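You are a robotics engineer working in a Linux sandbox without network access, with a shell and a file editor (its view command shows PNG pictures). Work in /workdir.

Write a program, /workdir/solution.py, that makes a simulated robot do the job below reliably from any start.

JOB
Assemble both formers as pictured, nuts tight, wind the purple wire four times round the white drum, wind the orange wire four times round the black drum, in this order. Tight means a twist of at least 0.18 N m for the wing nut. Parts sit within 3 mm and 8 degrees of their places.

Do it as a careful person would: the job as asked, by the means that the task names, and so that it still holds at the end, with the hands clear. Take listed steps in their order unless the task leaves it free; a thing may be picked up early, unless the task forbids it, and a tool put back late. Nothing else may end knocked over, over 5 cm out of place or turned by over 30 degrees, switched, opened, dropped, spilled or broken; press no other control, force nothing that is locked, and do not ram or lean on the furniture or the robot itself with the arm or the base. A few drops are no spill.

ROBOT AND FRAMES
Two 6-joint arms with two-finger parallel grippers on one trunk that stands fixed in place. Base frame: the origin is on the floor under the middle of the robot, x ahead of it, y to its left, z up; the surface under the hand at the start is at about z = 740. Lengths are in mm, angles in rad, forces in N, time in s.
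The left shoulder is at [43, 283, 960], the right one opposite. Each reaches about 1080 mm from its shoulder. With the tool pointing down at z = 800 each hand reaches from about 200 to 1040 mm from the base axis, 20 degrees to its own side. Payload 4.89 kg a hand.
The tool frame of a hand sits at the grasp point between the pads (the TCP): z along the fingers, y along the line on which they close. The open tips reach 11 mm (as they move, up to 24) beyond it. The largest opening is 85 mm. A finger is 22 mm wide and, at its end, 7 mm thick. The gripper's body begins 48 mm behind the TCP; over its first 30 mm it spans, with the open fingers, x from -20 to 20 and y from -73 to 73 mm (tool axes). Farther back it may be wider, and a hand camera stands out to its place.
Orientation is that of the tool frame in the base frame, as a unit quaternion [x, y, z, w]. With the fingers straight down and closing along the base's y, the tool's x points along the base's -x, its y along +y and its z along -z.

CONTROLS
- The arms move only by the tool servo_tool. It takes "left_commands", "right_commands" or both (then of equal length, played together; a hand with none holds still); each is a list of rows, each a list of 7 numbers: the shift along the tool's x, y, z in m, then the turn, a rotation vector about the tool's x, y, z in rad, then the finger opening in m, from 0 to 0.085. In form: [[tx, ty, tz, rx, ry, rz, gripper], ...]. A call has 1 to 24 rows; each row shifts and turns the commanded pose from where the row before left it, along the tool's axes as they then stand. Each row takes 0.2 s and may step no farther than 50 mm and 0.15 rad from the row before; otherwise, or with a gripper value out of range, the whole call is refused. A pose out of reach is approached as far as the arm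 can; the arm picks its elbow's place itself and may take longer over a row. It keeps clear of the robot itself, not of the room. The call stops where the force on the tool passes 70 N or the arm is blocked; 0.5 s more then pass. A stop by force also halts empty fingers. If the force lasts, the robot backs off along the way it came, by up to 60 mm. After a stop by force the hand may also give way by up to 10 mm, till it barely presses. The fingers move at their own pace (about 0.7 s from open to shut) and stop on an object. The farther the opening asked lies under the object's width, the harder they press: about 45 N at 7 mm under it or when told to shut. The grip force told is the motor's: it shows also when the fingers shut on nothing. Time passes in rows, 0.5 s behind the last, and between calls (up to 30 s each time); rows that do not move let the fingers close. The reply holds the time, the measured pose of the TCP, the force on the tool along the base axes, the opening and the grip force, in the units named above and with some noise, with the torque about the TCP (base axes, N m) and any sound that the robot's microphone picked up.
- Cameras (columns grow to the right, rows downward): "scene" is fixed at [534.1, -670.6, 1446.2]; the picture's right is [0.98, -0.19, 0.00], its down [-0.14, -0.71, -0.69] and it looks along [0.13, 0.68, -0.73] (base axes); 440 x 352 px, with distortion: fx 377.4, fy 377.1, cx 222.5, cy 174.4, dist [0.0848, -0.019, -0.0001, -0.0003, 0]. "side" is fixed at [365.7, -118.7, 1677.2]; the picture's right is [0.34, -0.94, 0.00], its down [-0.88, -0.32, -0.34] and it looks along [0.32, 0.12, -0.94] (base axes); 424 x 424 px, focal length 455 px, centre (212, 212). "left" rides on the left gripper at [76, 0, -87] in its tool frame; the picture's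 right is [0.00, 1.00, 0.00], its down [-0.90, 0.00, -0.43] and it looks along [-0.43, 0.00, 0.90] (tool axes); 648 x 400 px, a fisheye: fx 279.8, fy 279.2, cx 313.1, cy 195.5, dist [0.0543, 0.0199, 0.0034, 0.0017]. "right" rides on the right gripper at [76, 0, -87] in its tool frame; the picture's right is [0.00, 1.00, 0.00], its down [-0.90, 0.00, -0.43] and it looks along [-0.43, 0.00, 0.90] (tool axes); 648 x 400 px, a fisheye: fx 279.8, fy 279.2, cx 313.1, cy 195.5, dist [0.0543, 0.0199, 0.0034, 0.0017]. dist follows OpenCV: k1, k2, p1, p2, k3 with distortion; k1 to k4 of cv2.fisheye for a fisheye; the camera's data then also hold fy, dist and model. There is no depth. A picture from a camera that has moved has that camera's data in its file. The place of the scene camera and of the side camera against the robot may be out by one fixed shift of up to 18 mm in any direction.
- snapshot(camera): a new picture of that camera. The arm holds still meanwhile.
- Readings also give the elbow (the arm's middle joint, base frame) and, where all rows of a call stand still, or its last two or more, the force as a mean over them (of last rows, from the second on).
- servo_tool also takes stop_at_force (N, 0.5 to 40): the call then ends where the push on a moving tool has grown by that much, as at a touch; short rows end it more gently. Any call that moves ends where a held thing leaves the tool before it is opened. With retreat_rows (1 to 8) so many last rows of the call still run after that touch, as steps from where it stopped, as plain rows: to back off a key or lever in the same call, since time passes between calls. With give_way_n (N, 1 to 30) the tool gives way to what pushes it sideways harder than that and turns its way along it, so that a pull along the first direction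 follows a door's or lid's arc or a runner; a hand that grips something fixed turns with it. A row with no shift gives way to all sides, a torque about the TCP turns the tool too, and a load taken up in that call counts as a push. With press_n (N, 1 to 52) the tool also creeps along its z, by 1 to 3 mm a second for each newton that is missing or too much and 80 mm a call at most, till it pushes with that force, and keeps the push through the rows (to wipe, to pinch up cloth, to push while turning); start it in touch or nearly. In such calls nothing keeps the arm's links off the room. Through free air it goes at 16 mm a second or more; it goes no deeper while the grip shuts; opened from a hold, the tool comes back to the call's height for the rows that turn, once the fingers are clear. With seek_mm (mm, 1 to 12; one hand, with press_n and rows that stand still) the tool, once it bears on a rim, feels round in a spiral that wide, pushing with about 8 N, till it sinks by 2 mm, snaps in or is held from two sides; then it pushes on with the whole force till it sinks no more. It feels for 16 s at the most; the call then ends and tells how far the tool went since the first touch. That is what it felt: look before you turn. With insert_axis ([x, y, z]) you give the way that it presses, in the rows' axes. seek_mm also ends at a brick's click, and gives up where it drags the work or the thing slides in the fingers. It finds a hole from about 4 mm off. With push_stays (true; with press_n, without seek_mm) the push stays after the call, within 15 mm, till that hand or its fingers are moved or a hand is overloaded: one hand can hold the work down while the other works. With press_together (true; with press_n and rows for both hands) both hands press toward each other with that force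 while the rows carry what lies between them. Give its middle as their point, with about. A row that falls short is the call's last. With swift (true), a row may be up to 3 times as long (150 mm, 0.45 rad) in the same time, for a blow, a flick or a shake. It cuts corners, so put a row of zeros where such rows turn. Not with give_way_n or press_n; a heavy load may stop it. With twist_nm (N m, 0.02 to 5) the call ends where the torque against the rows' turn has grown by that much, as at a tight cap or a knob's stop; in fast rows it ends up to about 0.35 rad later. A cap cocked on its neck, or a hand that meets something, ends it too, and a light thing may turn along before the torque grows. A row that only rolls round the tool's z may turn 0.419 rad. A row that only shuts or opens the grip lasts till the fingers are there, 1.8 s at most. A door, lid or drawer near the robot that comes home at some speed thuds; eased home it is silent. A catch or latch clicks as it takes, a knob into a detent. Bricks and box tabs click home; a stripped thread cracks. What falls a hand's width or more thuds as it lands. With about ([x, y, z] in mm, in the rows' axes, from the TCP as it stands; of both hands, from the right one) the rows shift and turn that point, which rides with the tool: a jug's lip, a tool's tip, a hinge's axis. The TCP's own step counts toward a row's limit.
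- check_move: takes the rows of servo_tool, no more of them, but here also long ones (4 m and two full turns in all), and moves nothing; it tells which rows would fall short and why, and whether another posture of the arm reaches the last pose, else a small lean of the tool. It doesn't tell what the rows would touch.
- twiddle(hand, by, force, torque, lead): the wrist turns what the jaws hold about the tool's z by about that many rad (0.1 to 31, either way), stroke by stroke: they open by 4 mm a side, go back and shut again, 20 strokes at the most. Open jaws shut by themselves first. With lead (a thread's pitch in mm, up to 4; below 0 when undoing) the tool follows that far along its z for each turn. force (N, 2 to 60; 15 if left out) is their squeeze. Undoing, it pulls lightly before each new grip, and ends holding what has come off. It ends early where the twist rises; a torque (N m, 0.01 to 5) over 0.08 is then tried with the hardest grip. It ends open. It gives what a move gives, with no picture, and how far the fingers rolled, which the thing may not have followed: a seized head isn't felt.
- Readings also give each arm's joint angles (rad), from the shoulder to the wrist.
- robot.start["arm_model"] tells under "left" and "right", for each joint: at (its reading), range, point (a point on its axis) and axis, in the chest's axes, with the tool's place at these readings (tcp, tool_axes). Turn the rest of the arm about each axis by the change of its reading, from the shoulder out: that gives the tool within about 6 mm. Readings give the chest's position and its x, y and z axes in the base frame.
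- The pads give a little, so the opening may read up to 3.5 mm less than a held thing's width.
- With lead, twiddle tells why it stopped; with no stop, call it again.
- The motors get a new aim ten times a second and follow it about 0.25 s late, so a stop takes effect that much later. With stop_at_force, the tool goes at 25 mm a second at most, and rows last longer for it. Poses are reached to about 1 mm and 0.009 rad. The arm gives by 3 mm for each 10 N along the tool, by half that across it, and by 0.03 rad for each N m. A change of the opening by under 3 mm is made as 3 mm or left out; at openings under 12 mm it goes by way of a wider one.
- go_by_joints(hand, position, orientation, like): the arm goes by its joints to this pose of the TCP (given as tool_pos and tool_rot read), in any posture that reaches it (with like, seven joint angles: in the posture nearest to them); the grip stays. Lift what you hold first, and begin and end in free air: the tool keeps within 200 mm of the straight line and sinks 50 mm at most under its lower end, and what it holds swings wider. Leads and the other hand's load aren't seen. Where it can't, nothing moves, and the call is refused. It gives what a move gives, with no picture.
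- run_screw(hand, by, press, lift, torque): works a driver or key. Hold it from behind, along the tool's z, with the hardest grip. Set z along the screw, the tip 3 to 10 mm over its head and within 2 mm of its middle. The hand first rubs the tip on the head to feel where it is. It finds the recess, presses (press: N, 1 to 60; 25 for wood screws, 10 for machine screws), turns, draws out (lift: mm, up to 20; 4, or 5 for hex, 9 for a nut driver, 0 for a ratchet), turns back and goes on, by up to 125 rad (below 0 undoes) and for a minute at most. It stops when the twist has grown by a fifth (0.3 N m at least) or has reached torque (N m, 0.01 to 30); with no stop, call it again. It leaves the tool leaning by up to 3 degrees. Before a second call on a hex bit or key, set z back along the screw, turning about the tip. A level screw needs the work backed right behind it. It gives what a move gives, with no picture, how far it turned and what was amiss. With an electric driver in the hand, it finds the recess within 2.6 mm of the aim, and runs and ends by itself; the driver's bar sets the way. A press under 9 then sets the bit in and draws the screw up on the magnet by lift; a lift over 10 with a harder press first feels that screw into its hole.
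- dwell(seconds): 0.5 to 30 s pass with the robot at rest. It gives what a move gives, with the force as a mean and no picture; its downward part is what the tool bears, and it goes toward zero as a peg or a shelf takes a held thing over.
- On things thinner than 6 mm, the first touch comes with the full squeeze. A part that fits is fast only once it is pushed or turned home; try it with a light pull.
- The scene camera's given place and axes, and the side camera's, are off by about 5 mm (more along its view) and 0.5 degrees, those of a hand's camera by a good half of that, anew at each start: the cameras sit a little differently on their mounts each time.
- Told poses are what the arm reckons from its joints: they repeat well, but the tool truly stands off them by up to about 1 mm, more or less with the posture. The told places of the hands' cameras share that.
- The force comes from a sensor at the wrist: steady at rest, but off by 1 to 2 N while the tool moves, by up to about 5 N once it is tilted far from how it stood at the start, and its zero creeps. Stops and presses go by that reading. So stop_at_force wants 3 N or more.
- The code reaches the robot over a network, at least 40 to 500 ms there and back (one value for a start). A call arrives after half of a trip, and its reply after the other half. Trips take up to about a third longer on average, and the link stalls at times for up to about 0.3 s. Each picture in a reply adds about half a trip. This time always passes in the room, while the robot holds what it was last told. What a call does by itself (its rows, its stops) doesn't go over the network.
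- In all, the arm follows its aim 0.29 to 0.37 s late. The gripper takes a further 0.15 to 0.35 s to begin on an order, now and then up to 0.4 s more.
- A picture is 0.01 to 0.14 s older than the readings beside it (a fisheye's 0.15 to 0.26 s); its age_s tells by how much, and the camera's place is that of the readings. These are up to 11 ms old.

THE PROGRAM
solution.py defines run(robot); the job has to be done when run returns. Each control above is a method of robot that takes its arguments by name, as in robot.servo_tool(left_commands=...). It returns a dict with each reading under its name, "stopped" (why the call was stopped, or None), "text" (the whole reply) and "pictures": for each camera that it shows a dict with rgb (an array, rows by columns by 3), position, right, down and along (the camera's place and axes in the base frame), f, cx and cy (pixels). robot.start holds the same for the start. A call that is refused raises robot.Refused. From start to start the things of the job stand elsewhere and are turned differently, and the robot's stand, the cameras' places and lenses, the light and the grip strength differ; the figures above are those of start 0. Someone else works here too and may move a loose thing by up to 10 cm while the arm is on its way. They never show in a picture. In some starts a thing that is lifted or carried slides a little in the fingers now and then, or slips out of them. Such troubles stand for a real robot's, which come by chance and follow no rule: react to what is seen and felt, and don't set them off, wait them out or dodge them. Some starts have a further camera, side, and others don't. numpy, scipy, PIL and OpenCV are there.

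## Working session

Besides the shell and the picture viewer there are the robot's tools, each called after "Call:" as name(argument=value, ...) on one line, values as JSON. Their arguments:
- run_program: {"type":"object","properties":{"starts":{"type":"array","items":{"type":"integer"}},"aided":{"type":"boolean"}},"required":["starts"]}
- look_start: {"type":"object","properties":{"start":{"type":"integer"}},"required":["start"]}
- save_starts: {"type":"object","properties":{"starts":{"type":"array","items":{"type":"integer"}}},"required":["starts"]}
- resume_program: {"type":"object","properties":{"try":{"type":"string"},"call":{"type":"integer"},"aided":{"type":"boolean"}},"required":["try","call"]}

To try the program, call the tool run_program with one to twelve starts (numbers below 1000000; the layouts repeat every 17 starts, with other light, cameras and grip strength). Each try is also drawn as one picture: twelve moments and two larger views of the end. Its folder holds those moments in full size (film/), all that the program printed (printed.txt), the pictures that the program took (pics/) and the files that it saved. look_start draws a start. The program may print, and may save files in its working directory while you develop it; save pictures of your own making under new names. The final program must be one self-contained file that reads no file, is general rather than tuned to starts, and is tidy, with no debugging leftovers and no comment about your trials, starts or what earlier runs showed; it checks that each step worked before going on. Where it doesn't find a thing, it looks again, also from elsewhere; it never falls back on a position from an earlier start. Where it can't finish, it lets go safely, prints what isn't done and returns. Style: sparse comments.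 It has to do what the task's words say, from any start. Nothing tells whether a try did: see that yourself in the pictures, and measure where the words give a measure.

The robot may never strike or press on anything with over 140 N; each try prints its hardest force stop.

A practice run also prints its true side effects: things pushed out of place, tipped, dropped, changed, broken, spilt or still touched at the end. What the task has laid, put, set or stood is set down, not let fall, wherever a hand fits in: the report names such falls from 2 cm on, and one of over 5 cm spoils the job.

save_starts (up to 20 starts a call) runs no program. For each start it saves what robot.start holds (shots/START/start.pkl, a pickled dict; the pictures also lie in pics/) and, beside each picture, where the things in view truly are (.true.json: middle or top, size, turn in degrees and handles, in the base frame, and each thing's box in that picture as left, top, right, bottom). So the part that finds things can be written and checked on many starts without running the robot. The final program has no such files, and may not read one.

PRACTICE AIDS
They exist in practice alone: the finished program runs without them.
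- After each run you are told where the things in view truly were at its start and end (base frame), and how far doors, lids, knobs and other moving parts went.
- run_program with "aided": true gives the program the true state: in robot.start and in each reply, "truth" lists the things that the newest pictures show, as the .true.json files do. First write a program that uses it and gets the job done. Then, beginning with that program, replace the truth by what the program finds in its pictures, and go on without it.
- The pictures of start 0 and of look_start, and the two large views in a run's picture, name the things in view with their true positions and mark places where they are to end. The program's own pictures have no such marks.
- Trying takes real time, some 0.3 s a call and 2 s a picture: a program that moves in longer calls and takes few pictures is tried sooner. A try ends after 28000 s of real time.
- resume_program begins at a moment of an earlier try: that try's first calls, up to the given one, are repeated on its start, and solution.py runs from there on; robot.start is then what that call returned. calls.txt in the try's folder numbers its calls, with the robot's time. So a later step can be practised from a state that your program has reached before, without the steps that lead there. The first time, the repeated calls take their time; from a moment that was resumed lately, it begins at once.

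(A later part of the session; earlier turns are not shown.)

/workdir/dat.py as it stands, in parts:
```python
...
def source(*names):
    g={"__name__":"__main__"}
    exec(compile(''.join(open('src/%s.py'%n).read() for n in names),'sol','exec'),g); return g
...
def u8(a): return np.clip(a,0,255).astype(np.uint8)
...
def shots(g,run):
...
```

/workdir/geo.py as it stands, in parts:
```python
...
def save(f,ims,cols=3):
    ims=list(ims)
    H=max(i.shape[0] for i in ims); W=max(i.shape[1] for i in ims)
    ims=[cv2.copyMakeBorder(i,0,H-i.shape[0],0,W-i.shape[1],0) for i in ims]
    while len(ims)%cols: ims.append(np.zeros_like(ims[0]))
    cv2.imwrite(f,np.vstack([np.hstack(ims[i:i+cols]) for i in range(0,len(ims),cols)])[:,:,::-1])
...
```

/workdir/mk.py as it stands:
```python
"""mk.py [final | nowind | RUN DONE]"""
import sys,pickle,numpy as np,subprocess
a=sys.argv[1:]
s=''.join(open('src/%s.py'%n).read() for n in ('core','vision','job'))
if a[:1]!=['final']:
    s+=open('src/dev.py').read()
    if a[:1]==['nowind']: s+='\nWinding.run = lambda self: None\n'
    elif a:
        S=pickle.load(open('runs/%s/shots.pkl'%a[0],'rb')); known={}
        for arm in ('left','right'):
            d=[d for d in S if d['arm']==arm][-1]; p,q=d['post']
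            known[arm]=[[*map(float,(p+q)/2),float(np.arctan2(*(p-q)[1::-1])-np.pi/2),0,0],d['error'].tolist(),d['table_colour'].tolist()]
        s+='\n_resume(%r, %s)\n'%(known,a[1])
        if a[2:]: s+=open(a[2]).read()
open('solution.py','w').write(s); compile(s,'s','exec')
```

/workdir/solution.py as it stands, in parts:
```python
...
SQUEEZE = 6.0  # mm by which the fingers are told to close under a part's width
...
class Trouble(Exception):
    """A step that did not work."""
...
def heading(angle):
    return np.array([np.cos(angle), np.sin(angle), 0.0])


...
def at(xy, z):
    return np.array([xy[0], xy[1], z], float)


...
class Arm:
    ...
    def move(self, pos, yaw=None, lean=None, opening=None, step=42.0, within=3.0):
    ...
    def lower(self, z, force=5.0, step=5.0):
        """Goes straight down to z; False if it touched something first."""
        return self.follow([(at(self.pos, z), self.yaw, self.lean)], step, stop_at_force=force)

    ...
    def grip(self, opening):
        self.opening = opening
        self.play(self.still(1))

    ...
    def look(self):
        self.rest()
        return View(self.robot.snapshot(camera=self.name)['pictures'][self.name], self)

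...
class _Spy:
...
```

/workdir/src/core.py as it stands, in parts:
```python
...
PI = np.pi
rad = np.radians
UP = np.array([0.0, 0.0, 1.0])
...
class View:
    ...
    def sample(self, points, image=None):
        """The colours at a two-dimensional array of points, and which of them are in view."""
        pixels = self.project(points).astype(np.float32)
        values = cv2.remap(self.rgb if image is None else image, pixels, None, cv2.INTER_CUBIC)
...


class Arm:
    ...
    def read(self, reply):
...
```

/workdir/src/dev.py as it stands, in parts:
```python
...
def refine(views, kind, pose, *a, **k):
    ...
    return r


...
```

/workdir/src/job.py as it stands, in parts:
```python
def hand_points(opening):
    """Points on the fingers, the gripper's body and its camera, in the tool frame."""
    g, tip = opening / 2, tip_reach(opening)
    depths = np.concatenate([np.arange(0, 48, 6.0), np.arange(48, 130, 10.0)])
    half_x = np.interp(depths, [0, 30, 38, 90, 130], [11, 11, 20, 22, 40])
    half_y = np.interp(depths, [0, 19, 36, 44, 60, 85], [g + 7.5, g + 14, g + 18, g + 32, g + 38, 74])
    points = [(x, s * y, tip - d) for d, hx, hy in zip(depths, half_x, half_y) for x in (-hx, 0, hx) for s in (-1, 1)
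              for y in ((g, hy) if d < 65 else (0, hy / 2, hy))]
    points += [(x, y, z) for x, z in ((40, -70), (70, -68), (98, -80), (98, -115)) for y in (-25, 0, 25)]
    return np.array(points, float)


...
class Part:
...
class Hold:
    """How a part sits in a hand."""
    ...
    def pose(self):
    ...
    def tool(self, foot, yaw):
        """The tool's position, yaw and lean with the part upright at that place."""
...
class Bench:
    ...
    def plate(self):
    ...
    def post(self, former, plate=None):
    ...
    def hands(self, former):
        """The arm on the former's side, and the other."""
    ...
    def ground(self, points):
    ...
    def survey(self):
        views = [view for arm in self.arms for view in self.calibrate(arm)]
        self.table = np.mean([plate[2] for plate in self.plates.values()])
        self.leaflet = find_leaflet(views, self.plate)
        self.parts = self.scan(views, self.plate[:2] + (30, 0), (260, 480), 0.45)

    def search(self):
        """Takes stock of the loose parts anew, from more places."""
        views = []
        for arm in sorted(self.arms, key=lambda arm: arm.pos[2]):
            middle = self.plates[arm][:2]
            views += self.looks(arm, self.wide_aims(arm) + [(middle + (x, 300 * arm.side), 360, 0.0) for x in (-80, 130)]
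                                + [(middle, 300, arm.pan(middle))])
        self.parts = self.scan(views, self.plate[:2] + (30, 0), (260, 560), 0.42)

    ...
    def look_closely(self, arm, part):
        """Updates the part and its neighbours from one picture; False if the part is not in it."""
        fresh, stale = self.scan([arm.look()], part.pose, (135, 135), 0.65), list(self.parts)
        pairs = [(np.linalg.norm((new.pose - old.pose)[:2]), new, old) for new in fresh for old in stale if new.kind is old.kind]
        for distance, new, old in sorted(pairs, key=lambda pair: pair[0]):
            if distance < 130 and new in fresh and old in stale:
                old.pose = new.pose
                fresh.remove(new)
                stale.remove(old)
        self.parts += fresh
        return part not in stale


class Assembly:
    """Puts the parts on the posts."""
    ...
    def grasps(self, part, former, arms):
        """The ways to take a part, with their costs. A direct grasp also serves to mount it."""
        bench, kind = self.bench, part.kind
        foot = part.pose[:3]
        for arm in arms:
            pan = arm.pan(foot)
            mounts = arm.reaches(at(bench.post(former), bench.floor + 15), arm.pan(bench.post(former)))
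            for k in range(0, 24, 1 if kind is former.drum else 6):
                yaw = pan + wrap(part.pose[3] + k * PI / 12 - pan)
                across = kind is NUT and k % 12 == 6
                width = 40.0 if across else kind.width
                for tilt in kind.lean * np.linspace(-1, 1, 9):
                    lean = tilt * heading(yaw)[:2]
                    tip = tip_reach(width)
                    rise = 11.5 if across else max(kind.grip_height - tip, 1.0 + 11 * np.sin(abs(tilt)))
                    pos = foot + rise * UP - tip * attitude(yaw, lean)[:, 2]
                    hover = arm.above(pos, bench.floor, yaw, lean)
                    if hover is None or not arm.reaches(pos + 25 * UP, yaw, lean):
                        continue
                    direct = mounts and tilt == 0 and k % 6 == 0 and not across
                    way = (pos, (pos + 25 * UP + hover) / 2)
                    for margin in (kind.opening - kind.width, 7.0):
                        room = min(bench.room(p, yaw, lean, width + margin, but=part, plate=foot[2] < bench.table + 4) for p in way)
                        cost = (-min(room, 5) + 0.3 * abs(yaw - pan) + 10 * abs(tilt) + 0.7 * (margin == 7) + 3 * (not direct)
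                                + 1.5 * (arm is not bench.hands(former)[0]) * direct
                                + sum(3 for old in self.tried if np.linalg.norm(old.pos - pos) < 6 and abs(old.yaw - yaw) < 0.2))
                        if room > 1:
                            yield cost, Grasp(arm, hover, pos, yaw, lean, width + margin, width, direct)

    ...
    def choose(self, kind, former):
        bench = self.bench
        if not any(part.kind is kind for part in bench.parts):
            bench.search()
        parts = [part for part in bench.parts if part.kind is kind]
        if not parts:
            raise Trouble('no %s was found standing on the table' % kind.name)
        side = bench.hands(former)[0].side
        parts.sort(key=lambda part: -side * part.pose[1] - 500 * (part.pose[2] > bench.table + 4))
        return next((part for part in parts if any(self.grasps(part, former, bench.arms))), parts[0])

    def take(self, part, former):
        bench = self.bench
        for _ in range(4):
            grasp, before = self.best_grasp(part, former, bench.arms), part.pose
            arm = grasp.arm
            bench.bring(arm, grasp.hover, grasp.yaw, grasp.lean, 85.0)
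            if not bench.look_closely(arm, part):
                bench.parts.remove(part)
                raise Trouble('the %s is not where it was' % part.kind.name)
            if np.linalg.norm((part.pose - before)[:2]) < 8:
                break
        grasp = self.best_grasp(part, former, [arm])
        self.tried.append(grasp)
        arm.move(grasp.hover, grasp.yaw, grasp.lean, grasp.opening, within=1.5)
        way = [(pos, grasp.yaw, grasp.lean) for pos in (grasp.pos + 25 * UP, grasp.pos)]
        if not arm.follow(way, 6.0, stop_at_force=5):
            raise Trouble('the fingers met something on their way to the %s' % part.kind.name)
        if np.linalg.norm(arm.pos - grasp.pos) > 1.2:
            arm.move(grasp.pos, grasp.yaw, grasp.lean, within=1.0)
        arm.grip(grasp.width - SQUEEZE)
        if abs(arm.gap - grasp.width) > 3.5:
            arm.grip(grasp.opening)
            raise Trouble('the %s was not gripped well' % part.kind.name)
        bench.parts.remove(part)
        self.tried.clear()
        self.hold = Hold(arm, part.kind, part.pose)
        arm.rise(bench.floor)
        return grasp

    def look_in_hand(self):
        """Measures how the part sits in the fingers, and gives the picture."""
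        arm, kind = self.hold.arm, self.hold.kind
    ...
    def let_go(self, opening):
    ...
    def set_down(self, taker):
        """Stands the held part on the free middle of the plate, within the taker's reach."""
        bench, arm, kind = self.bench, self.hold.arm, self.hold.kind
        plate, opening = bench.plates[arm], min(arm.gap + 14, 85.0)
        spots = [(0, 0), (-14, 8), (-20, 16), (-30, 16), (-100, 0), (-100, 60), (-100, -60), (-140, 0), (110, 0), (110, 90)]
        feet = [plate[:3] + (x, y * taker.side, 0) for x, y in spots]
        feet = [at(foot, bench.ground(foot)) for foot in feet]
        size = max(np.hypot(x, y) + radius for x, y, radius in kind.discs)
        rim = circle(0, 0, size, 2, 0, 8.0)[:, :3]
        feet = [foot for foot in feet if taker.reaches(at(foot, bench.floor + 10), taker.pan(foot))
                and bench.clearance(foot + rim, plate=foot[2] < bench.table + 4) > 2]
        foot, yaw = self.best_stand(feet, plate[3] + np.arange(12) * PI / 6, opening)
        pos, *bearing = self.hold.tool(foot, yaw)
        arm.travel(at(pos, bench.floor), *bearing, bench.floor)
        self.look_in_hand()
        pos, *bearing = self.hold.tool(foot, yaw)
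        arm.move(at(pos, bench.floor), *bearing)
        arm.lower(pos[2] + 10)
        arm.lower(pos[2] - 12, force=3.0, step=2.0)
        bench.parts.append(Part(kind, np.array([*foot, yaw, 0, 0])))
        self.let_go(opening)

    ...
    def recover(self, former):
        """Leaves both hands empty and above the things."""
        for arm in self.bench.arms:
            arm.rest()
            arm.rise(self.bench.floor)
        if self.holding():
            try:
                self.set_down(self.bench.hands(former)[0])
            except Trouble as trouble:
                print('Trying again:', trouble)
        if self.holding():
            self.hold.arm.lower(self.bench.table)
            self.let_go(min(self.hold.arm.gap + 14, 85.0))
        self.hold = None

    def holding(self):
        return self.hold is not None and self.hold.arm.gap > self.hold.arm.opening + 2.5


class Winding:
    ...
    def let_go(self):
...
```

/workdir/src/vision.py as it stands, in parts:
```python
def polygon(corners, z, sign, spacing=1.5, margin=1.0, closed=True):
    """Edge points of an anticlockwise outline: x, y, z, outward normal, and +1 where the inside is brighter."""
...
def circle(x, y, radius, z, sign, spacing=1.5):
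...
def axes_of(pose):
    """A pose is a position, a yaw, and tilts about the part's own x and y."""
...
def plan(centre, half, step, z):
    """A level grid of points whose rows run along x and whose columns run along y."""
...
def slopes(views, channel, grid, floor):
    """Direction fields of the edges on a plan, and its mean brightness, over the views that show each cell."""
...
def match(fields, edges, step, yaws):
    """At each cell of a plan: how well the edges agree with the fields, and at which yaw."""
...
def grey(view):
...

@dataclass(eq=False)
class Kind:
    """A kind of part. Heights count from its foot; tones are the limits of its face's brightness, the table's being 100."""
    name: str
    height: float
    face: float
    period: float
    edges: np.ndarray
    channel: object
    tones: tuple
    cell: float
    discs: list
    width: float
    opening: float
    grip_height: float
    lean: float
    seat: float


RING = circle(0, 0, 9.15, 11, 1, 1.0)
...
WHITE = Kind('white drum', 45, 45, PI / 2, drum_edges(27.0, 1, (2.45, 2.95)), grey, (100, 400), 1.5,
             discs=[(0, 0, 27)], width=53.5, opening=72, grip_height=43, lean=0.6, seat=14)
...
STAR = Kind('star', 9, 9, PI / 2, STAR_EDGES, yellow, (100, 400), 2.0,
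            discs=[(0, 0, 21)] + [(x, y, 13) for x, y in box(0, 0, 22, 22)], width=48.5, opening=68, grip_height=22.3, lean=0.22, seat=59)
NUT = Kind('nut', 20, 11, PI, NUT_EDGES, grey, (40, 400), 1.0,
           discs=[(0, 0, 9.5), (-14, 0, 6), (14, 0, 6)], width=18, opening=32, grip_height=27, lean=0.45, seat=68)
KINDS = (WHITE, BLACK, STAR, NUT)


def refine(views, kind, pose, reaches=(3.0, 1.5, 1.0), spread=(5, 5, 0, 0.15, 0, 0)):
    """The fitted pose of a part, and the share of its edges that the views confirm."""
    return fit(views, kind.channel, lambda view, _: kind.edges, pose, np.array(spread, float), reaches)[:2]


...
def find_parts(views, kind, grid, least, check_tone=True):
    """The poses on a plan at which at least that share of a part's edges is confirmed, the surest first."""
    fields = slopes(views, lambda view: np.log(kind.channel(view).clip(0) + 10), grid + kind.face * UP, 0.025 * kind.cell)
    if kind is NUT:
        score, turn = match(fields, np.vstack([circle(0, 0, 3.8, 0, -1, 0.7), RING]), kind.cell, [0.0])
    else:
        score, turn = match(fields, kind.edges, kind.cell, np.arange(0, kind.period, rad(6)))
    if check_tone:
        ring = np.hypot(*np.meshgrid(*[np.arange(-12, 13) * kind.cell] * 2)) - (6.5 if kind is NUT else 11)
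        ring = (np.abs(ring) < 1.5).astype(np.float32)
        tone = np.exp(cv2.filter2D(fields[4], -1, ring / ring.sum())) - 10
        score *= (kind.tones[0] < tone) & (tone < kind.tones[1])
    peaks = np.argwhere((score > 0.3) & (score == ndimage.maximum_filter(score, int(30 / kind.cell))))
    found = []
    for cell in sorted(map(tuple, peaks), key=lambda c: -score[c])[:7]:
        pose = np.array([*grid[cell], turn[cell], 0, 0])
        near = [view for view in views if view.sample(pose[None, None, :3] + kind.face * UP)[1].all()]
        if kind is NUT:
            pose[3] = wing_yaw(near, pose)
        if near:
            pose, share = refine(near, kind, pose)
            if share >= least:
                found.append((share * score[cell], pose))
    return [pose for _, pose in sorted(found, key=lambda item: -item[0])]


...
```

View /workdir/v/b.png

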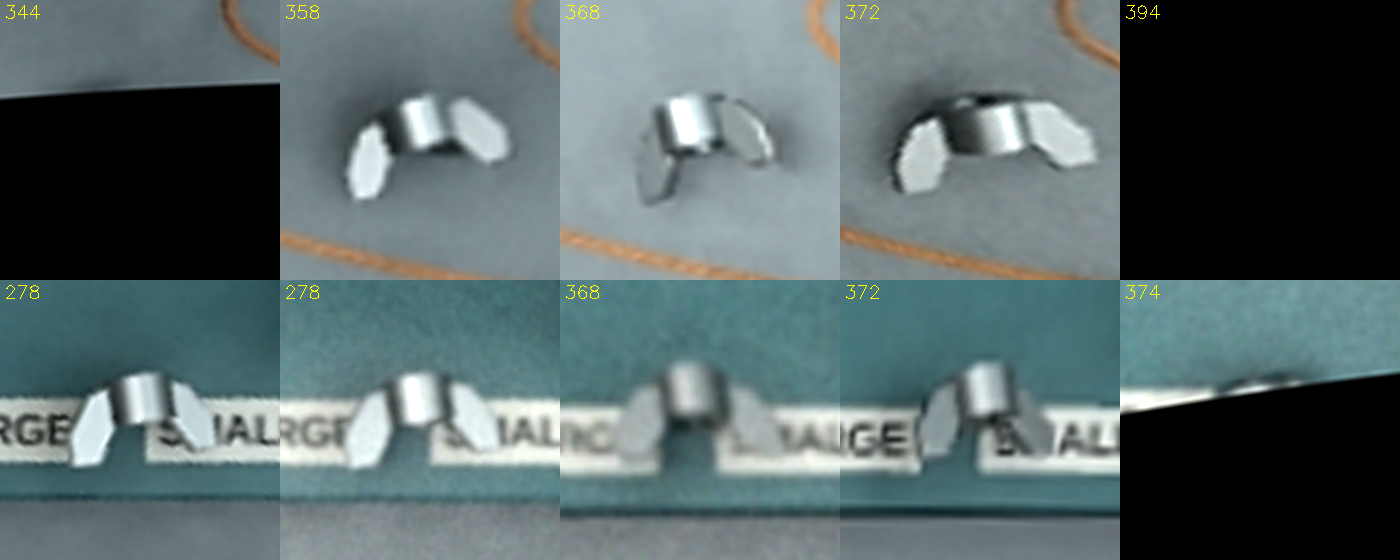

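```bash
cd /workdir && cat > t17.py <<'EOF'
from dat import *
from PIL import Image
g=source('core','vision','job'); UP=g['UP']; ims=[]
def plane(v,o,a,b,ra,rb,res=0.1):
    s=np.arange(-ra,ra,res); t=np.arange(rb[1],rb[0],-res)
    P=o+s[None,:,None]*a+t[:,None,None]*b
    im=u8(255*(v.sample(P)[0].clip(0)/255)**0.7)
    for k in range(-25,26,5):
        cv2.line(im,(int((k+ra)/res),0),(int((k+ra)/res),8),(255,0,0)); cv2.line(im,(0,int((rb[1]-k)/res)),(8,int((rb[1]-k)/res)),(255,0,0))
        for m in range(0,21,5): cv2.circle(im,(int((k+ra)/res),int((rb[1]-m)/res)),1,(255,0,0),-1)
    return im
for run,idx,k,yaw in (('029_start0',4,0,-143),('031_start0',0,0,-143),('033_start19',5,0,-137),('033_start19',16,1,78)):
    v=shots(g,run)[idx]; o=np.array(v.post[k])+68*UP
    ims.append(plane(v,o,g['heading'](np.radians(yaw)),UP,25,(-5,25)))
for run,p,yaw in (('034_start24',[637,-316,749],196),('034_start27',[666,-80,757],188)):
    V=[v for v in shots(g,run) if 'search' in v.tag][-10:]; p=np.array(p,float); V.sort(key=lambda v:np.linalg.norm(v.place-p))
    ax=g['heading'](np.radians(yaw)); w=np.cross(UP,ax)
    for roll in (-0.38,0.38):
        for v in V[1:3:1][:2][:1]+[V[3]][:0]:
            ims.append(plane(v,p-10*ax,w*np.cos(roll)+UP*np.sin(roll),ax,25,(-5,25)))
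while len(ims)%3: ims.append(0*ims[0])
Image.fromarray(np.vstack([np.hstack(ims[i:i+3]) for i in range(0,len(ims),3)])).save('v/b.png')
EOF
python t17.py
```

```text
(no output)
```

View /workdir/v/b.png

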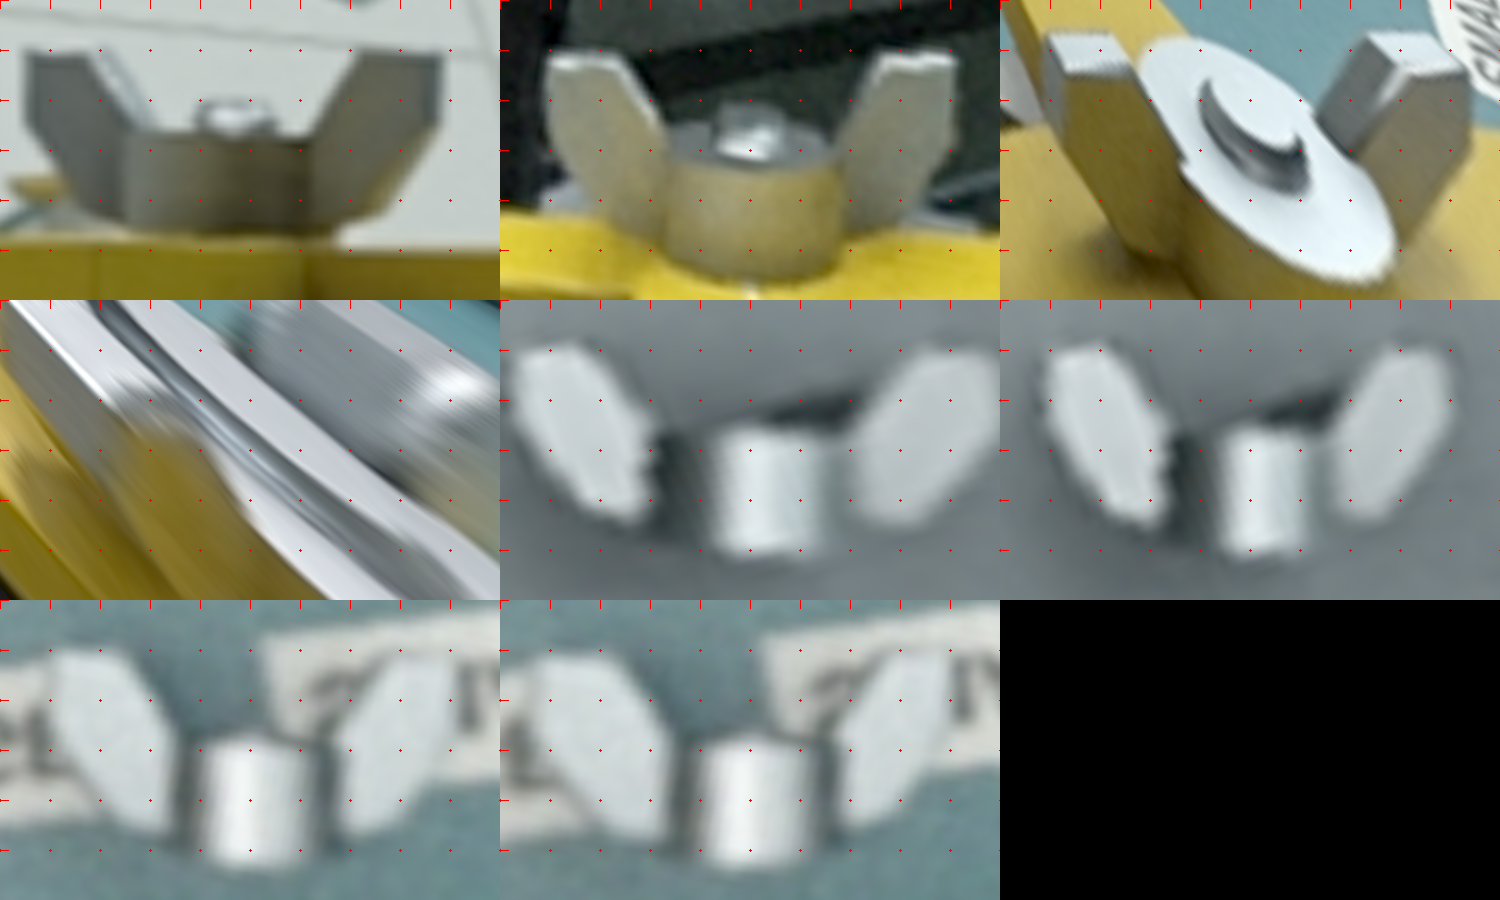

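```bash
cd /workdir && cat > t18.py <<'EOF'
import sys,time
from dat import *
g=source('core','vision','job'); globals().update({k:g[k] for k in ('UP','PI','polygon','Kind','grey','find_parts','plan','slopes','match','refine','rad')})
def toppled_nut(roll,sign):
    wing = polygon([(6, 8.6), (14.2, 13.3), (14.2, 20), (7, 20), (-2, 13), (-4.3, 9), (6, 9)], 0, sign, 1.2, 0.8, closed=False)
    wings = np.vstack([wing, wing * [1, -1, 1, 1, -1, 1, 1]])
    wings[:, 2] = 10.5 + wings[:, 1] * np.sin(roll)
    wings[:, 1] = wings[:, 1] * np.cos(roll) - 0.6 * np.sign(roll)
    hub = [(5.5 * s, y, 9 + np.sqrt(81 - y * y), s, 0, 0, sign) for s in (-1, 1) for y in np.linspace(-4, 4, 8)]
    return Kind('toppled nut', 18, 12, 2 * PI, np.vstack([wings, hub]), grey, (0, 400), 1.0, [], 40, 50, 0, 0, 0)
for run,p in (('034_start24',[637,-316,740]),('034_start27',[666,-80,748])):
    V=[v for v in shots(g,run) if 'search' in v.tag][-10:]; p=np.array(p,float); V.sort(key=lambda v:np.linalg.norm(v.place-p))
    for sign in (1,0):
      for roll in (-0.38,0.38):
        k=toppled_nut(roll,sign)
        for name,W in [('all',V)]+[('v%d'%i,[V[i]]) for i in range(4)]:
            G=plan(p,(130,130),1.0,p[2]); t=time.time()
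            f=slopes(W,lambda v:np.log(grey(v).clip(0)+10),G+12*UP,0.025)
            sc,tu=match(f,k.edges,1.0,np.arange(0,2*PI,rad(8)))
            near=np.linalg.norm(G[...,:2]-p[:2],axis=2)<14
            c=np.unravel_index((sc*near).argmax(),sc.shape); far=np.linalg.norm(G[...,:2]-p[:2],axis=2)>30
            c2=np.unravel_index((sc*far).argmax(),sc.shape)
            try:
                a,s=refine(W,k,np.array([*G[c],tu[c],0,0])); b,s2=refine(W,k,np.array([*G[c2],tu[c2],0,0]))
                print(run[-2:],sign,roll,name,'score %.2f vs %.2f'%(sc[c],sc[c2]),'share %.2f vs %.2f'%(s,s2),a[:2].round(1),round(np.degrees(a[3])),'%.1fs'%(time.time()-t))
            except Exception as e: print(name,'err')
EOF
python t18.py
```

```text
24 1 -0.38 all score 0.36 vs 0.31 share 0.38 vs 0.19 [ 640.5 -312.3] 195 2.0s
24 1 -0.38 v0 score 0.08 vs 0.41 share 0.00 vs 0.37 [ 650. -315.] 280 1.1s
24 1 -0.38 v1 score 0.70 vs 0.41 share 0.55 vs 0.30 [ 639.9 -312.4] 193 1.0s
24 1 -0.38 v2 score 0.36 vs 0.38 share 0.39 vs 0.39 [ 640.4 -314.6] 192 1.1s
24 1 -0.38 v3 score 0.37 vs 0.38 share 0.20 vs 0.42 [ 638.7 -316.8] 210 1.0s
24 1 0.38 all score 0.39 vs 0.31 share 0.87 vs 0.34 [ 641.5 -315.1] 195 1.7s
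24 1 0.38 v0 score 0.07 vs 0.42 share 0.00 vs 0.35 [ 644. -326.] 32 1.0s
24 1 0.38 v1 score 0.71 vs 0.41 share 0.96 vs 0.38 [ 641. -315.] 196 1.0s
24 1 0.38 v2 score 0.39 vs 0.38 share 0.63 vs 0.41 [ 640.7 -315.1] 198 1.0s
24 1 0.38 v3 score 0.40 vs 0.38 share 0.85 vs 0.25 [ 641.8 -315.1] 196 1.0s
24 0 -0.38 all score 0.28 vs 0.24 share 0.52 vs 0.38 [ 640.4 -312.1] 196 1.8s
24 0 -0.38 v0 score 0.04 vs 0.37 share 0.14 vs 0.43 [ 644.9 -314. ] 136 1.1s
24 0 -0.38 v1 score 0.47 vs 0.37 share 0.75 vs 0.63 [ 639.8 -312. ] 194 1.0s
24 0 -0.38 v2 score 0.31 vs 0.37 share 0.49 vs 0.42 [ 639.6 -315. ] 199 1.0s
24 0 -0.38 v3 score 0.36 vs 0.34 share 0.45 vs 0.49 [ 641.6 -316.7] 191 1.1s
24 0 0.38 all score 0.27 vs 0.23 share 0.90 vs 0.30 [ 641.5 -315.1] 195 1.8s
24 0 0.38 v0 score 0.04 vs 0.37 share 0.05 vs 0.54 [ 648.4 -322.4] 33 1.0s
24 0 0.38 v1 score 0.47 vs 0.39 share 0.97 vs 0.47 [ 641. -315.] 196 1.1s
24 0 0.38 v2 score 0.28 vs 0.38 share 0.72 vs 0.63 [ 640.4 -313.9] 201 1.0s
24 0 0.38 v3 score 0.38 vs 0.35 share 0.98 vs 0.50 [ 641.7 -315.2] 196 1.0s
27 1 -0.38 all score 0.56 vs 0.28 share 0.69 vs 0.34 [670.7 -79. ] 188 1.9s
27 1 -0.38 v0 score 0.73 vs 0.43 share 0.93 vs 0.38 [670.9 -79.3] 187 1.0s
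27 1 -0.38 v1 score 0.70 vs 0.44 share 0.90 vs 0.36 [670.7 -79.3] 189 1.0s
27 1 -0.38 v2 score 0.58 vs 0.42 share 0.71 vs 0.48 [670.4 -78.9] 188 1.0s
27 1 -0.38 v3 score 0.55 vs 0.40 share 0.72 vs 0.40 [670.7 -79.1] 188 1.0s
27 1 0.38 all score 0.56 vs 0.29 share 0.45 vs 0.28 [670.7 -80.2] 187 2.0s
27 1 0.38 v0 score 0.73 vs 0.43 share 0.67 vs 0.35 [670.8 -80.8] 186 1.0s
27 1 0.38 v1 score 0.71 vs 0.44 share 0.85 vs 0.46 [670.9 -80.1] 187 1.0s
27 1 0.38 v2 score 0.57 vs 0.42 share 0.59 vs 0.49 [670.2 -80.2] 188 1.2s
27 1 0.38 v3 score 0.55 vs 0.41 share 0.43 vs 0.32 [671.5 -82.6] 188 1.1s
27 0 -0.38 all score 0.35 vs 0.20 share 0.76 vs 0.35 [670.6 -79.1] 188 1.9s
27 0 -0.38 v0 score 0.49 vs 0.35 share 0.95 vs 0.57 [670.9 -79.3] 187 1.1s
27 0 -0.38 v1 score 0.45 vs 0.32 share 0.95 vs 0.61 [670.7 -79.2] 189 1.0s
27 0 -0.38 v2 score 0.35 vs 0.38 share 0.85 vs 0.48 [670.4 -79.1] 186 1.0s
27 0 -0.38 v3 score 0.30 vs 0.34 share 0.55 vs 0.47 [659.  -82.8] 301 1.0s
27 0 0.38 all score 0.36 vs 0.20 share 0.59 vs 0.32 [670.8 -79.5] 189 1.8s
27 0 0.38 v0 score 0.52 vs 0.35 share 0.71 vs 0.46 [671.  -80.6] 188 1.0s
27 0 0.38 v1 score 0.44 vs 0.33 share 0.84 vs 0.53 [671.  -80.1] 187 1.0s
27 0 0.38 v2 score 0.34 vs 0.38 share 0.52 vs 0.58 [670.2 -81. ] 186 1.0s
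27 0 0.38 v3 score 0.31 vs 0.34 share 0.61 vs 0.45 [654.4 -83. ] 317 1.0s
```

```bash
cd /workdir && python - <<'EOF'
def rep(a,b):
    global s
    assert s.count(a)==1,(s.count(a),a)
    s=s.replace(a,b)
s=open('src/vision.py').read()
rep('''@dataclass(eq=False)
class Kind:''','''def toppled_nut_edges():
    """A nut that lies on its hub, with the wings' tips at x = 0 and its foot behind them."""
    wing = polygon([(-4.5, 8.6), (3.7, 13.3), (3.7, 20), (-3.5, 20), (-12.5, 13), (-14.8, 9), (-4.5, 9)], 10.6, 1, 1.2, 0.8, False)
    hub = [(5.5 * s - 10.5, y, 9 + np.sqrt(81 - y * y), s, 0, 0, 1) for s in (-1, 1) for y in np.linspace(-4, 4, 8)]
    return np.vstack([wing, wing * [1, -1, 1, 1, -1, 1, 1], hub])


@dataclass(eq=False)
class Kind:''')
rep('''    seat: float
''','''    seat: float
    roll: float = 0.0
''')
rep('''KINDS = (WHITE''','''TOPPLED = Kind('toppled nut', 18, 12, 2 * PI, toppled_nut_edges(), grey, (0, 400), 1.0,
               discs=[(-10, 0, 10), (-3, -13, 8), (-3, 13, 8)], width=38.5, opening=52, grip_height=0, lean=0, seat=0, roll=0.4)
KINDS = (WHITE''')
rep('''            pose, share = refine(near, kind, pose)
''','''            pose, share = refine(near, kind, pose, spread=(5, 5, 0, 0.15, kind.roll, 0))
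            pose[:2] += 9 * axes_of(pose)[:2, 2]
            pose[4] = 0
''')
rep('''def refine(views, kind, pose, reaches=(3.0, 1.5, 1.0), spread=(5, 5, 0, 0.15, 0, 0)):''','''def refine(views, kind, pose, reaches=(3.0, 1.5, 1.0), spread=(5, 5, 0, 0.15, 0, 0)):''')
open('src/vision.py','w').write(s)
EOF
cat > t19.py <<'EOF'
import sys,time
from dat import *
g=source('core','vision','job'); T=g['TOPPLED']; R=g['refine']; log=[]
def refine(*a,**k):
    r=R(*a,**k); log.append('%s %.2f'%(r[0][[0,1,4]].round(1),r[1])); return r
g['refine']=refine
for run in ('034_start24','034_start27','034_start25','034_start29','026_start19'):
    A=shots(g,run); V=[v for v in A if 'search' in v.tag][-10:]
    p,q=A[-1].post; b=g['Bench'].__new__(g['Bench']); b.arms=[0]; b.plates={0:np.array([*(p+q)/2,np.arctan2(*(p-q)[1::-1])-np.pi/2,0,0])}; b.table=p[2]
    G=g['plan'](b.plate[:2]+(30,0),(260,560),1.0,p[2]); G[...,2]=b.ground(G); t=time.time(); log.clear()
    print(run,len(V),[x[:4].round(1) for x in g['find_parts'](V,T,G,0.42)],'%.1fs'%(time.time()-t)); print('   ',log)
EOF
python t19.py
```

```text
034_start24 10 [array([ 631.3, -318. ,  740.1,    3.4])] 6.7s
    ['[ 6.321e+02 -3.209e+02  3.000e-01] 0.85']
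034_start27 10 [array([660.3, -80.6, 747.6,   3.3])] 6.2s
    ['[ 6.599e+02 -7.780e+01 -3.000e-01] 0.64', '[ 6.637e+02 -5.580e+01 -2.000e-01] 0.40']
034_start25 10 [] 5.5s
    []
034_start29 10 [] 5.6s
    []
026_start19 10 [] 5.2s
    []
```

```bash
cd /workdir && python - <<'EOF'
def rep(a,b):
    global s
    assert s.count(a)==1,(s.count(a),a)
    s=s.replace(a,b)
s=open('src/vision.py').read()
rep("(score > 0.3) & (score ==","(score > 0.24) & (score ==")
open('src/vision.py','w').write(s)
s=open('src/job.py').read()
rep("np.arange(48, 130, 10.0)])","np.arange(48, 220, 10.0)])")
rep("[0, 19, 36, 44, 60, 85], [g + 7.5, g + 14, g + 18, g + 32, g + 38, 74])","[0, 19, 36, 44, 60, 85, 130], [g + 7.5, g + 14, g + 18, g + 32, g + 38, 74, 45])")
rep('''        self.parts = self.scan(views, self.plate[:2] + (30, 0), (260, 480), 0.45)
''','''        self.parts = self.scan(views, self.plate[:2] + (30, 0), (260, 480), 0.45, KINDS)
''')
a=s.index("        self.parts = self.scan(views, self.plate[:2] + (30, 0), (260, 560), 0.42)"); b=s.index("        pairs = [(")
s=s[:a]+'''        self.parts = self.scan(views, self.plate[:2] + (30, 0), (260, 560), 0.42, KINDS + (TOPPLED,))

    def scan(self, views, centre, half, least, kinds):
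        parts = []
        for kind in kinds:
            sort = NUT if kind is TOPPLED else kind
            missing = sum(sort in (former.drum, STAR, NUT) and sort not in former.mounted for former in self.formers)
            missing -= sum(part.kind is sort for part in parts)
            if missing:
                grid = plan(centre, half, kind.cell, self.table)
                grid[..., 2] = self.ground(grid)
                taken = [self.post(former) for former in self.formers] + [part.pose[:3] for part in parts]
                poses = [pose for pose in find_parts(views, kind, grid, least)
                         if min(np.linalg.norm((pose[:3] - place)[:2]) for place in taken) > 16]
                parts += [Part(kind, pose) for pose in poses[:missing]]
        return parts

    def look_closely(self, arm, part):
        """Updates the part and its neighbours from one picture; False if the part is not in it."""
        kinds = KINDS + (TOPPLED,) * (part.kind is TOPPLED)
        fresh, stale = self.scan([arm.look()], part.pose, (135, 135), 0.62, kinds), list(self.parts)
'''+s[b:]
rep('''            for k in range(0, 24, 1 if kind is former.drum else 6):''','''            for k in (11, 12, 13) if kind is TOPPLED else range(0, 24, 1 if kind is former.drum else 6):''')
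rep('''                for tilt in kind.lean * np.linspace(-1, 1, 9):''','''                for tilt in np.unique(kind.lean * np.linspace(-1, 1, 9)):''')
rep('''k % 6 == 0 and not across
''','''k % 6 == 0 and not across and kind is not TOPPLED
''')
rep('''+ 0.7 * (margin == 7) + 3 * (not direct)
''','''+ 0.7 * (margin == 7) + 3 * (not direct)
                                + 2 * (kind is TOPPLED and k != 12)
''')
a=s.index("        if not any(part.kind is kind for part in bench.parts):"); b=s.index("        side = bench.hands(former)[0].side")
s=s[:a]+'''        kinds = (NUT, TOPPLED) if kind is NUT else (kind,)
        if not any(part.kind in kinds for part in bench.parts):
            bench.search()
        parts = [part for part in bench.parts if part.kind in kinds]
        if not parts:
            raise Trouble('no %s was found' % kind.name)
'''+s[b:]
rep('''        arm.grip(grasp.width - SQUEEZE)
''','''        if part.kind is TOPPLED:
            arm.lower(grasp.pos[2] - 6, force=3.0, step=1.0)
        arm.grip(grasp.width - SQUEEZE)
''')
rep('''        self.hold = Hold(arm, part.kind, part.pose)
''','''        self.hold = Hold(arm, part.kind, part.pose)
        if part.kind is TOPPLED:
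            # Its new foot is the hub's rim; set down on that, well over half way up, it falls upright.
            rim = part.pose[:3] - 16 * heading(part.pose[3])
            self.hold = Hold(arm, TOPPLED, np.array([*rim, part.pose[3], 0, 1.0]))
''')
rep('''        self.look_in_hand()
        pos, *bearing = self.hold.tool(foot, yaw)
        arm.move(at(pos, bench.floor), *bearing)
        arm.lower(pos[2] + 10)
        arm.lower(pos[2] - 12, force=3.0, step=2.0)
        bench.parts.append(Part(kind, np.array([*foot, yaw, 0, 0])))
''','''        if kind is TOPPLED:
            part = Part(NUT, np.array([*(foot - 9 * heading(yaw)), yaw + PI / 2, 0, 0]))
        else:
            part = Part(kind, np.array([*foot, yaw, 0, 0]))
            self.look_in_hand()
            pos, *bearing = self.hold.tool(foot, yaw)
            arm.move(at(pos, bench.floor), *bearing)
        arm.lower(pos[2] + 10)
        arm.lower(pos[2] - 12, force=3.0, step=2.0)
        bench.parts.append(part)
''')
rep('''            self.let_go(min(self.hold.arm.gap + 14, 85.0))
        self.hold = None
''','''            self.let_go(min(self.hold.arm.gap + 14, 85.0))
            self.bench.parts.clear()
        if self.hold is not None:
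            self.bench.parts.clear()
        self.hold = None
''')
open('src/job.py','w').write(s)
EOF
cat > slip.py <<'EOF'


# dev: lets held parts drop at random
import random
_asm, _ainit = [], Assembly.__init__


def _amade(self, bench):
    _asm.append(self)
    _ainit(self, bench)


Assembly.__init__ = _amade
_get, _dropped = _Spy.__getattr__, {}


def _slippy(self, name):
    call = _get(self, name)
    if name != 'servo_tool':
        return call

    def servo(**k):
        hold = _asm[0].hold if _asm else None
        key = next(a for a in k if a.endswith('commands'))
        rows = k[key]
        mount = [m for m in _stack if m == 'mount']
        if hold is not None and 'screw' not in _stack and 'let_go' not in _stack and 'recover' not in _stack and 'press_n' not in k and key.startswith(hold.arm.name):
            n = sum(len(f.mounted) for f in _asm[0].bench.formers)
            if _dropped.get(n, 0) < DROPS[n] and hold.kind is not TOPPLED and len(rows) > 1 and random.random() < 0.4:
                _dropped[n] = _dropped.get(n, 0) + 1
                k[key] = rows[:random.randint(max(1, len(rows) // 3), len(rows))]
                call(**k)
                g = rows[-1][6]
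                spin = hold.kind is NUT and hold.arm.pos[2] > 800
                if spin:
                    call(**{key: [[0, 0, 0, 0, 0.12, 0, g]] * 4})
                call(**{key: [[0, 0, 0, 0, 0, 0, min(g + 0.016, 0.085)]]})
                r = dict(call(**{key: [[0, 0, 0.0, 0, -0.12, 0, min(g + 0.016, 0.085)]] * (4 * spin) + [[0, 0, -0.04, 0, 0, 0, min(g + 0.016, 0.085)], [0, 0, 0, 0, 0, 0, g], [0, 0, 0, 0, 0, 0, g], [0, 0, 0, 0, 0, 0, g]]}))
                r['stopped'] = 'the held thing left the tool'
                print('DROP', hold.kind.name, r[hold.arm.name + '_tool_pos'], '/'.join(_stack))
                return r
        return call(**k)
    return servo


_Spy.__getattr__ = _slippy
DROPS = [1, 1, 1, 1, 2, 2]
EOF
python t10.py 2>&1 | tail -5; python mk.py nowind; cat slip.py >> solution.py
```

```text
11 (703,-24) | wL | bR | sL | sR | nL(5) | nL~0x(6)@0,0 >R
12 (804,-75) | wR~17@0,0 >L | bL~0@0,0 >R | sL | sR | nL | nR
13 (702,73) | wL | bL | sL | sR | nL~19x(4)@0,0 >L | nR
14 (802,-125) | wR | bL~9@0,0 >R | sL~6@-20,16 >L | sR | nL | nR
15 (751,-75) | wR~9@0,0 >L | bL~9@0,0 >R | sL | sR | nR~0x@0,0 >L | nR
```

```bash
cd /workdir && ls && wc -l src/*.py && cat slip.py && cat mk.py
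```

```text
__pycache__
cal.pkl
crop.py
dat.py
geo.py
layouts.pkl
lg.sh
lib0.py
mk.py
mos.py
pics
runs
sh.py
shots
slip.py
solution.py
src
start0
t1.py
t10.py
t11.py
t12.py
t13.py
t14.py
t15.py
t16.py
t17.py
t18.py
t19.py
t2.py
t3.py
t4.py
t5.py
t6.py
t7.py
t8.py
t9.py
v
x0.py
x1.py
x2.py
z.py
zt.py
  250 src/core.py
  146 src/dev.py
  709 src/job.py
  320 src/vision.py
 1425 total


# dev: lets held parts drop at random
import random
_asm, _ainit = [], Assembly.__init__


def _amade(self, bench):
    _asm.append(self)
    _ainit(self, bench)


Assembly.__init__ = _amade
_get, _dropped = _Spy.__getattr__, {}


def _slippy(self, name):
    call = _get(self, name)
    if name != 'servo_tool':
        return call

    def servo(**k):
        hold = _asm[0].hold if _asm else None
        key = next(a for a in k if a.endswith('commands'))
        rows = k[key]
        mount = [m for m in _stack if m == 'mount']
        if hold is not None and 'screw' not in _stack and 'let_go' not in _stack and 'recover' not in _stack and 'press_n' not in k and key.startswith(hold.arm.name):
            n = sum(len(f.mounted) for f in _asm[0].bench.formers)
            if _dropped.get(n, 0) < DROPS[n] and hold.kind is not TOPPLED and len(rows) > 1 and random.random() < 0.4:
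                _dropped[n] = _dropped.get(n, 0) + 1
                k[key] = rows[:random.randint(max(1, len(rows) // 3), len(rows))]
                call(**k)
                g = rows[-1][6]
                spin = hold.kind is NUT and hold.arm.pos[2] > 800
                if spin:
                    call(**{key: [[0, 0, 0, 0, 0.12, 0, g]] * 4})
                call(**{key: [[0, 0, 0, 0, 0, 0, min(g + 0.016, 0.085)]]})
                r = dict(call(**{key: [[0, 0, 0.0, 0, -0.12, 0, min(g + 0.016, 0.085)]] * (4 * spin) + [[0, 0, -0.04, 0, 0, 0, min(g + 0.016, 0.085)], [0, 0, 0, 0, 0, 0, g], [0, 0, 0, 0, 0, 0, g], [0, 0, 0, 0, 0, 0, g]]}))
                r['stopped'] = 'the held thing left the tool'
                print('DROP', hold.kind.name, r[hold.arm.name + '_tool_pos'], '/'.join(_stack))
                return r
        return call(**k)
    return servo


_Spy.__getattr__ = _slippy
DROPS = [1, 1, 1, 1, 2, 2]
"""mk.py [final | nowind | RUN DONE]"""
import sys,pickle,numpy as np,subprocess
a=sys.argv[1:]
s=''.join(open('src/%s.py'%n).read() for n in ('core','vision','job'))
if a[:1]!=['final']:
    s+=open('src/dev.py').read()
    if a[:1]==['nowind']: s+='\nWinding.run = lambda self: None\n'
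    elif a:
        S=pickle.load(open('runs/%s/shots.pkl'%a[0],'rb')); known={}
        for arm in ('left','right'):
            d=[d for d in S if d['arm']==arm][-1]; p,q=d['post']
            known[arm]=[[*map(float,(p+q)/2),float(np.arctan2(*(p-q)[1::-1])-np.pi/2),0,0],d['error'].tolist(),d['table_colour'].tolist()]
        s+='\n_resume(%r, %s)\n'%(known,a[1])
        if a[2:]: s+=open(a[2]).read()
open('solution.py','w').write(s); compile(s,'s','exec')
```

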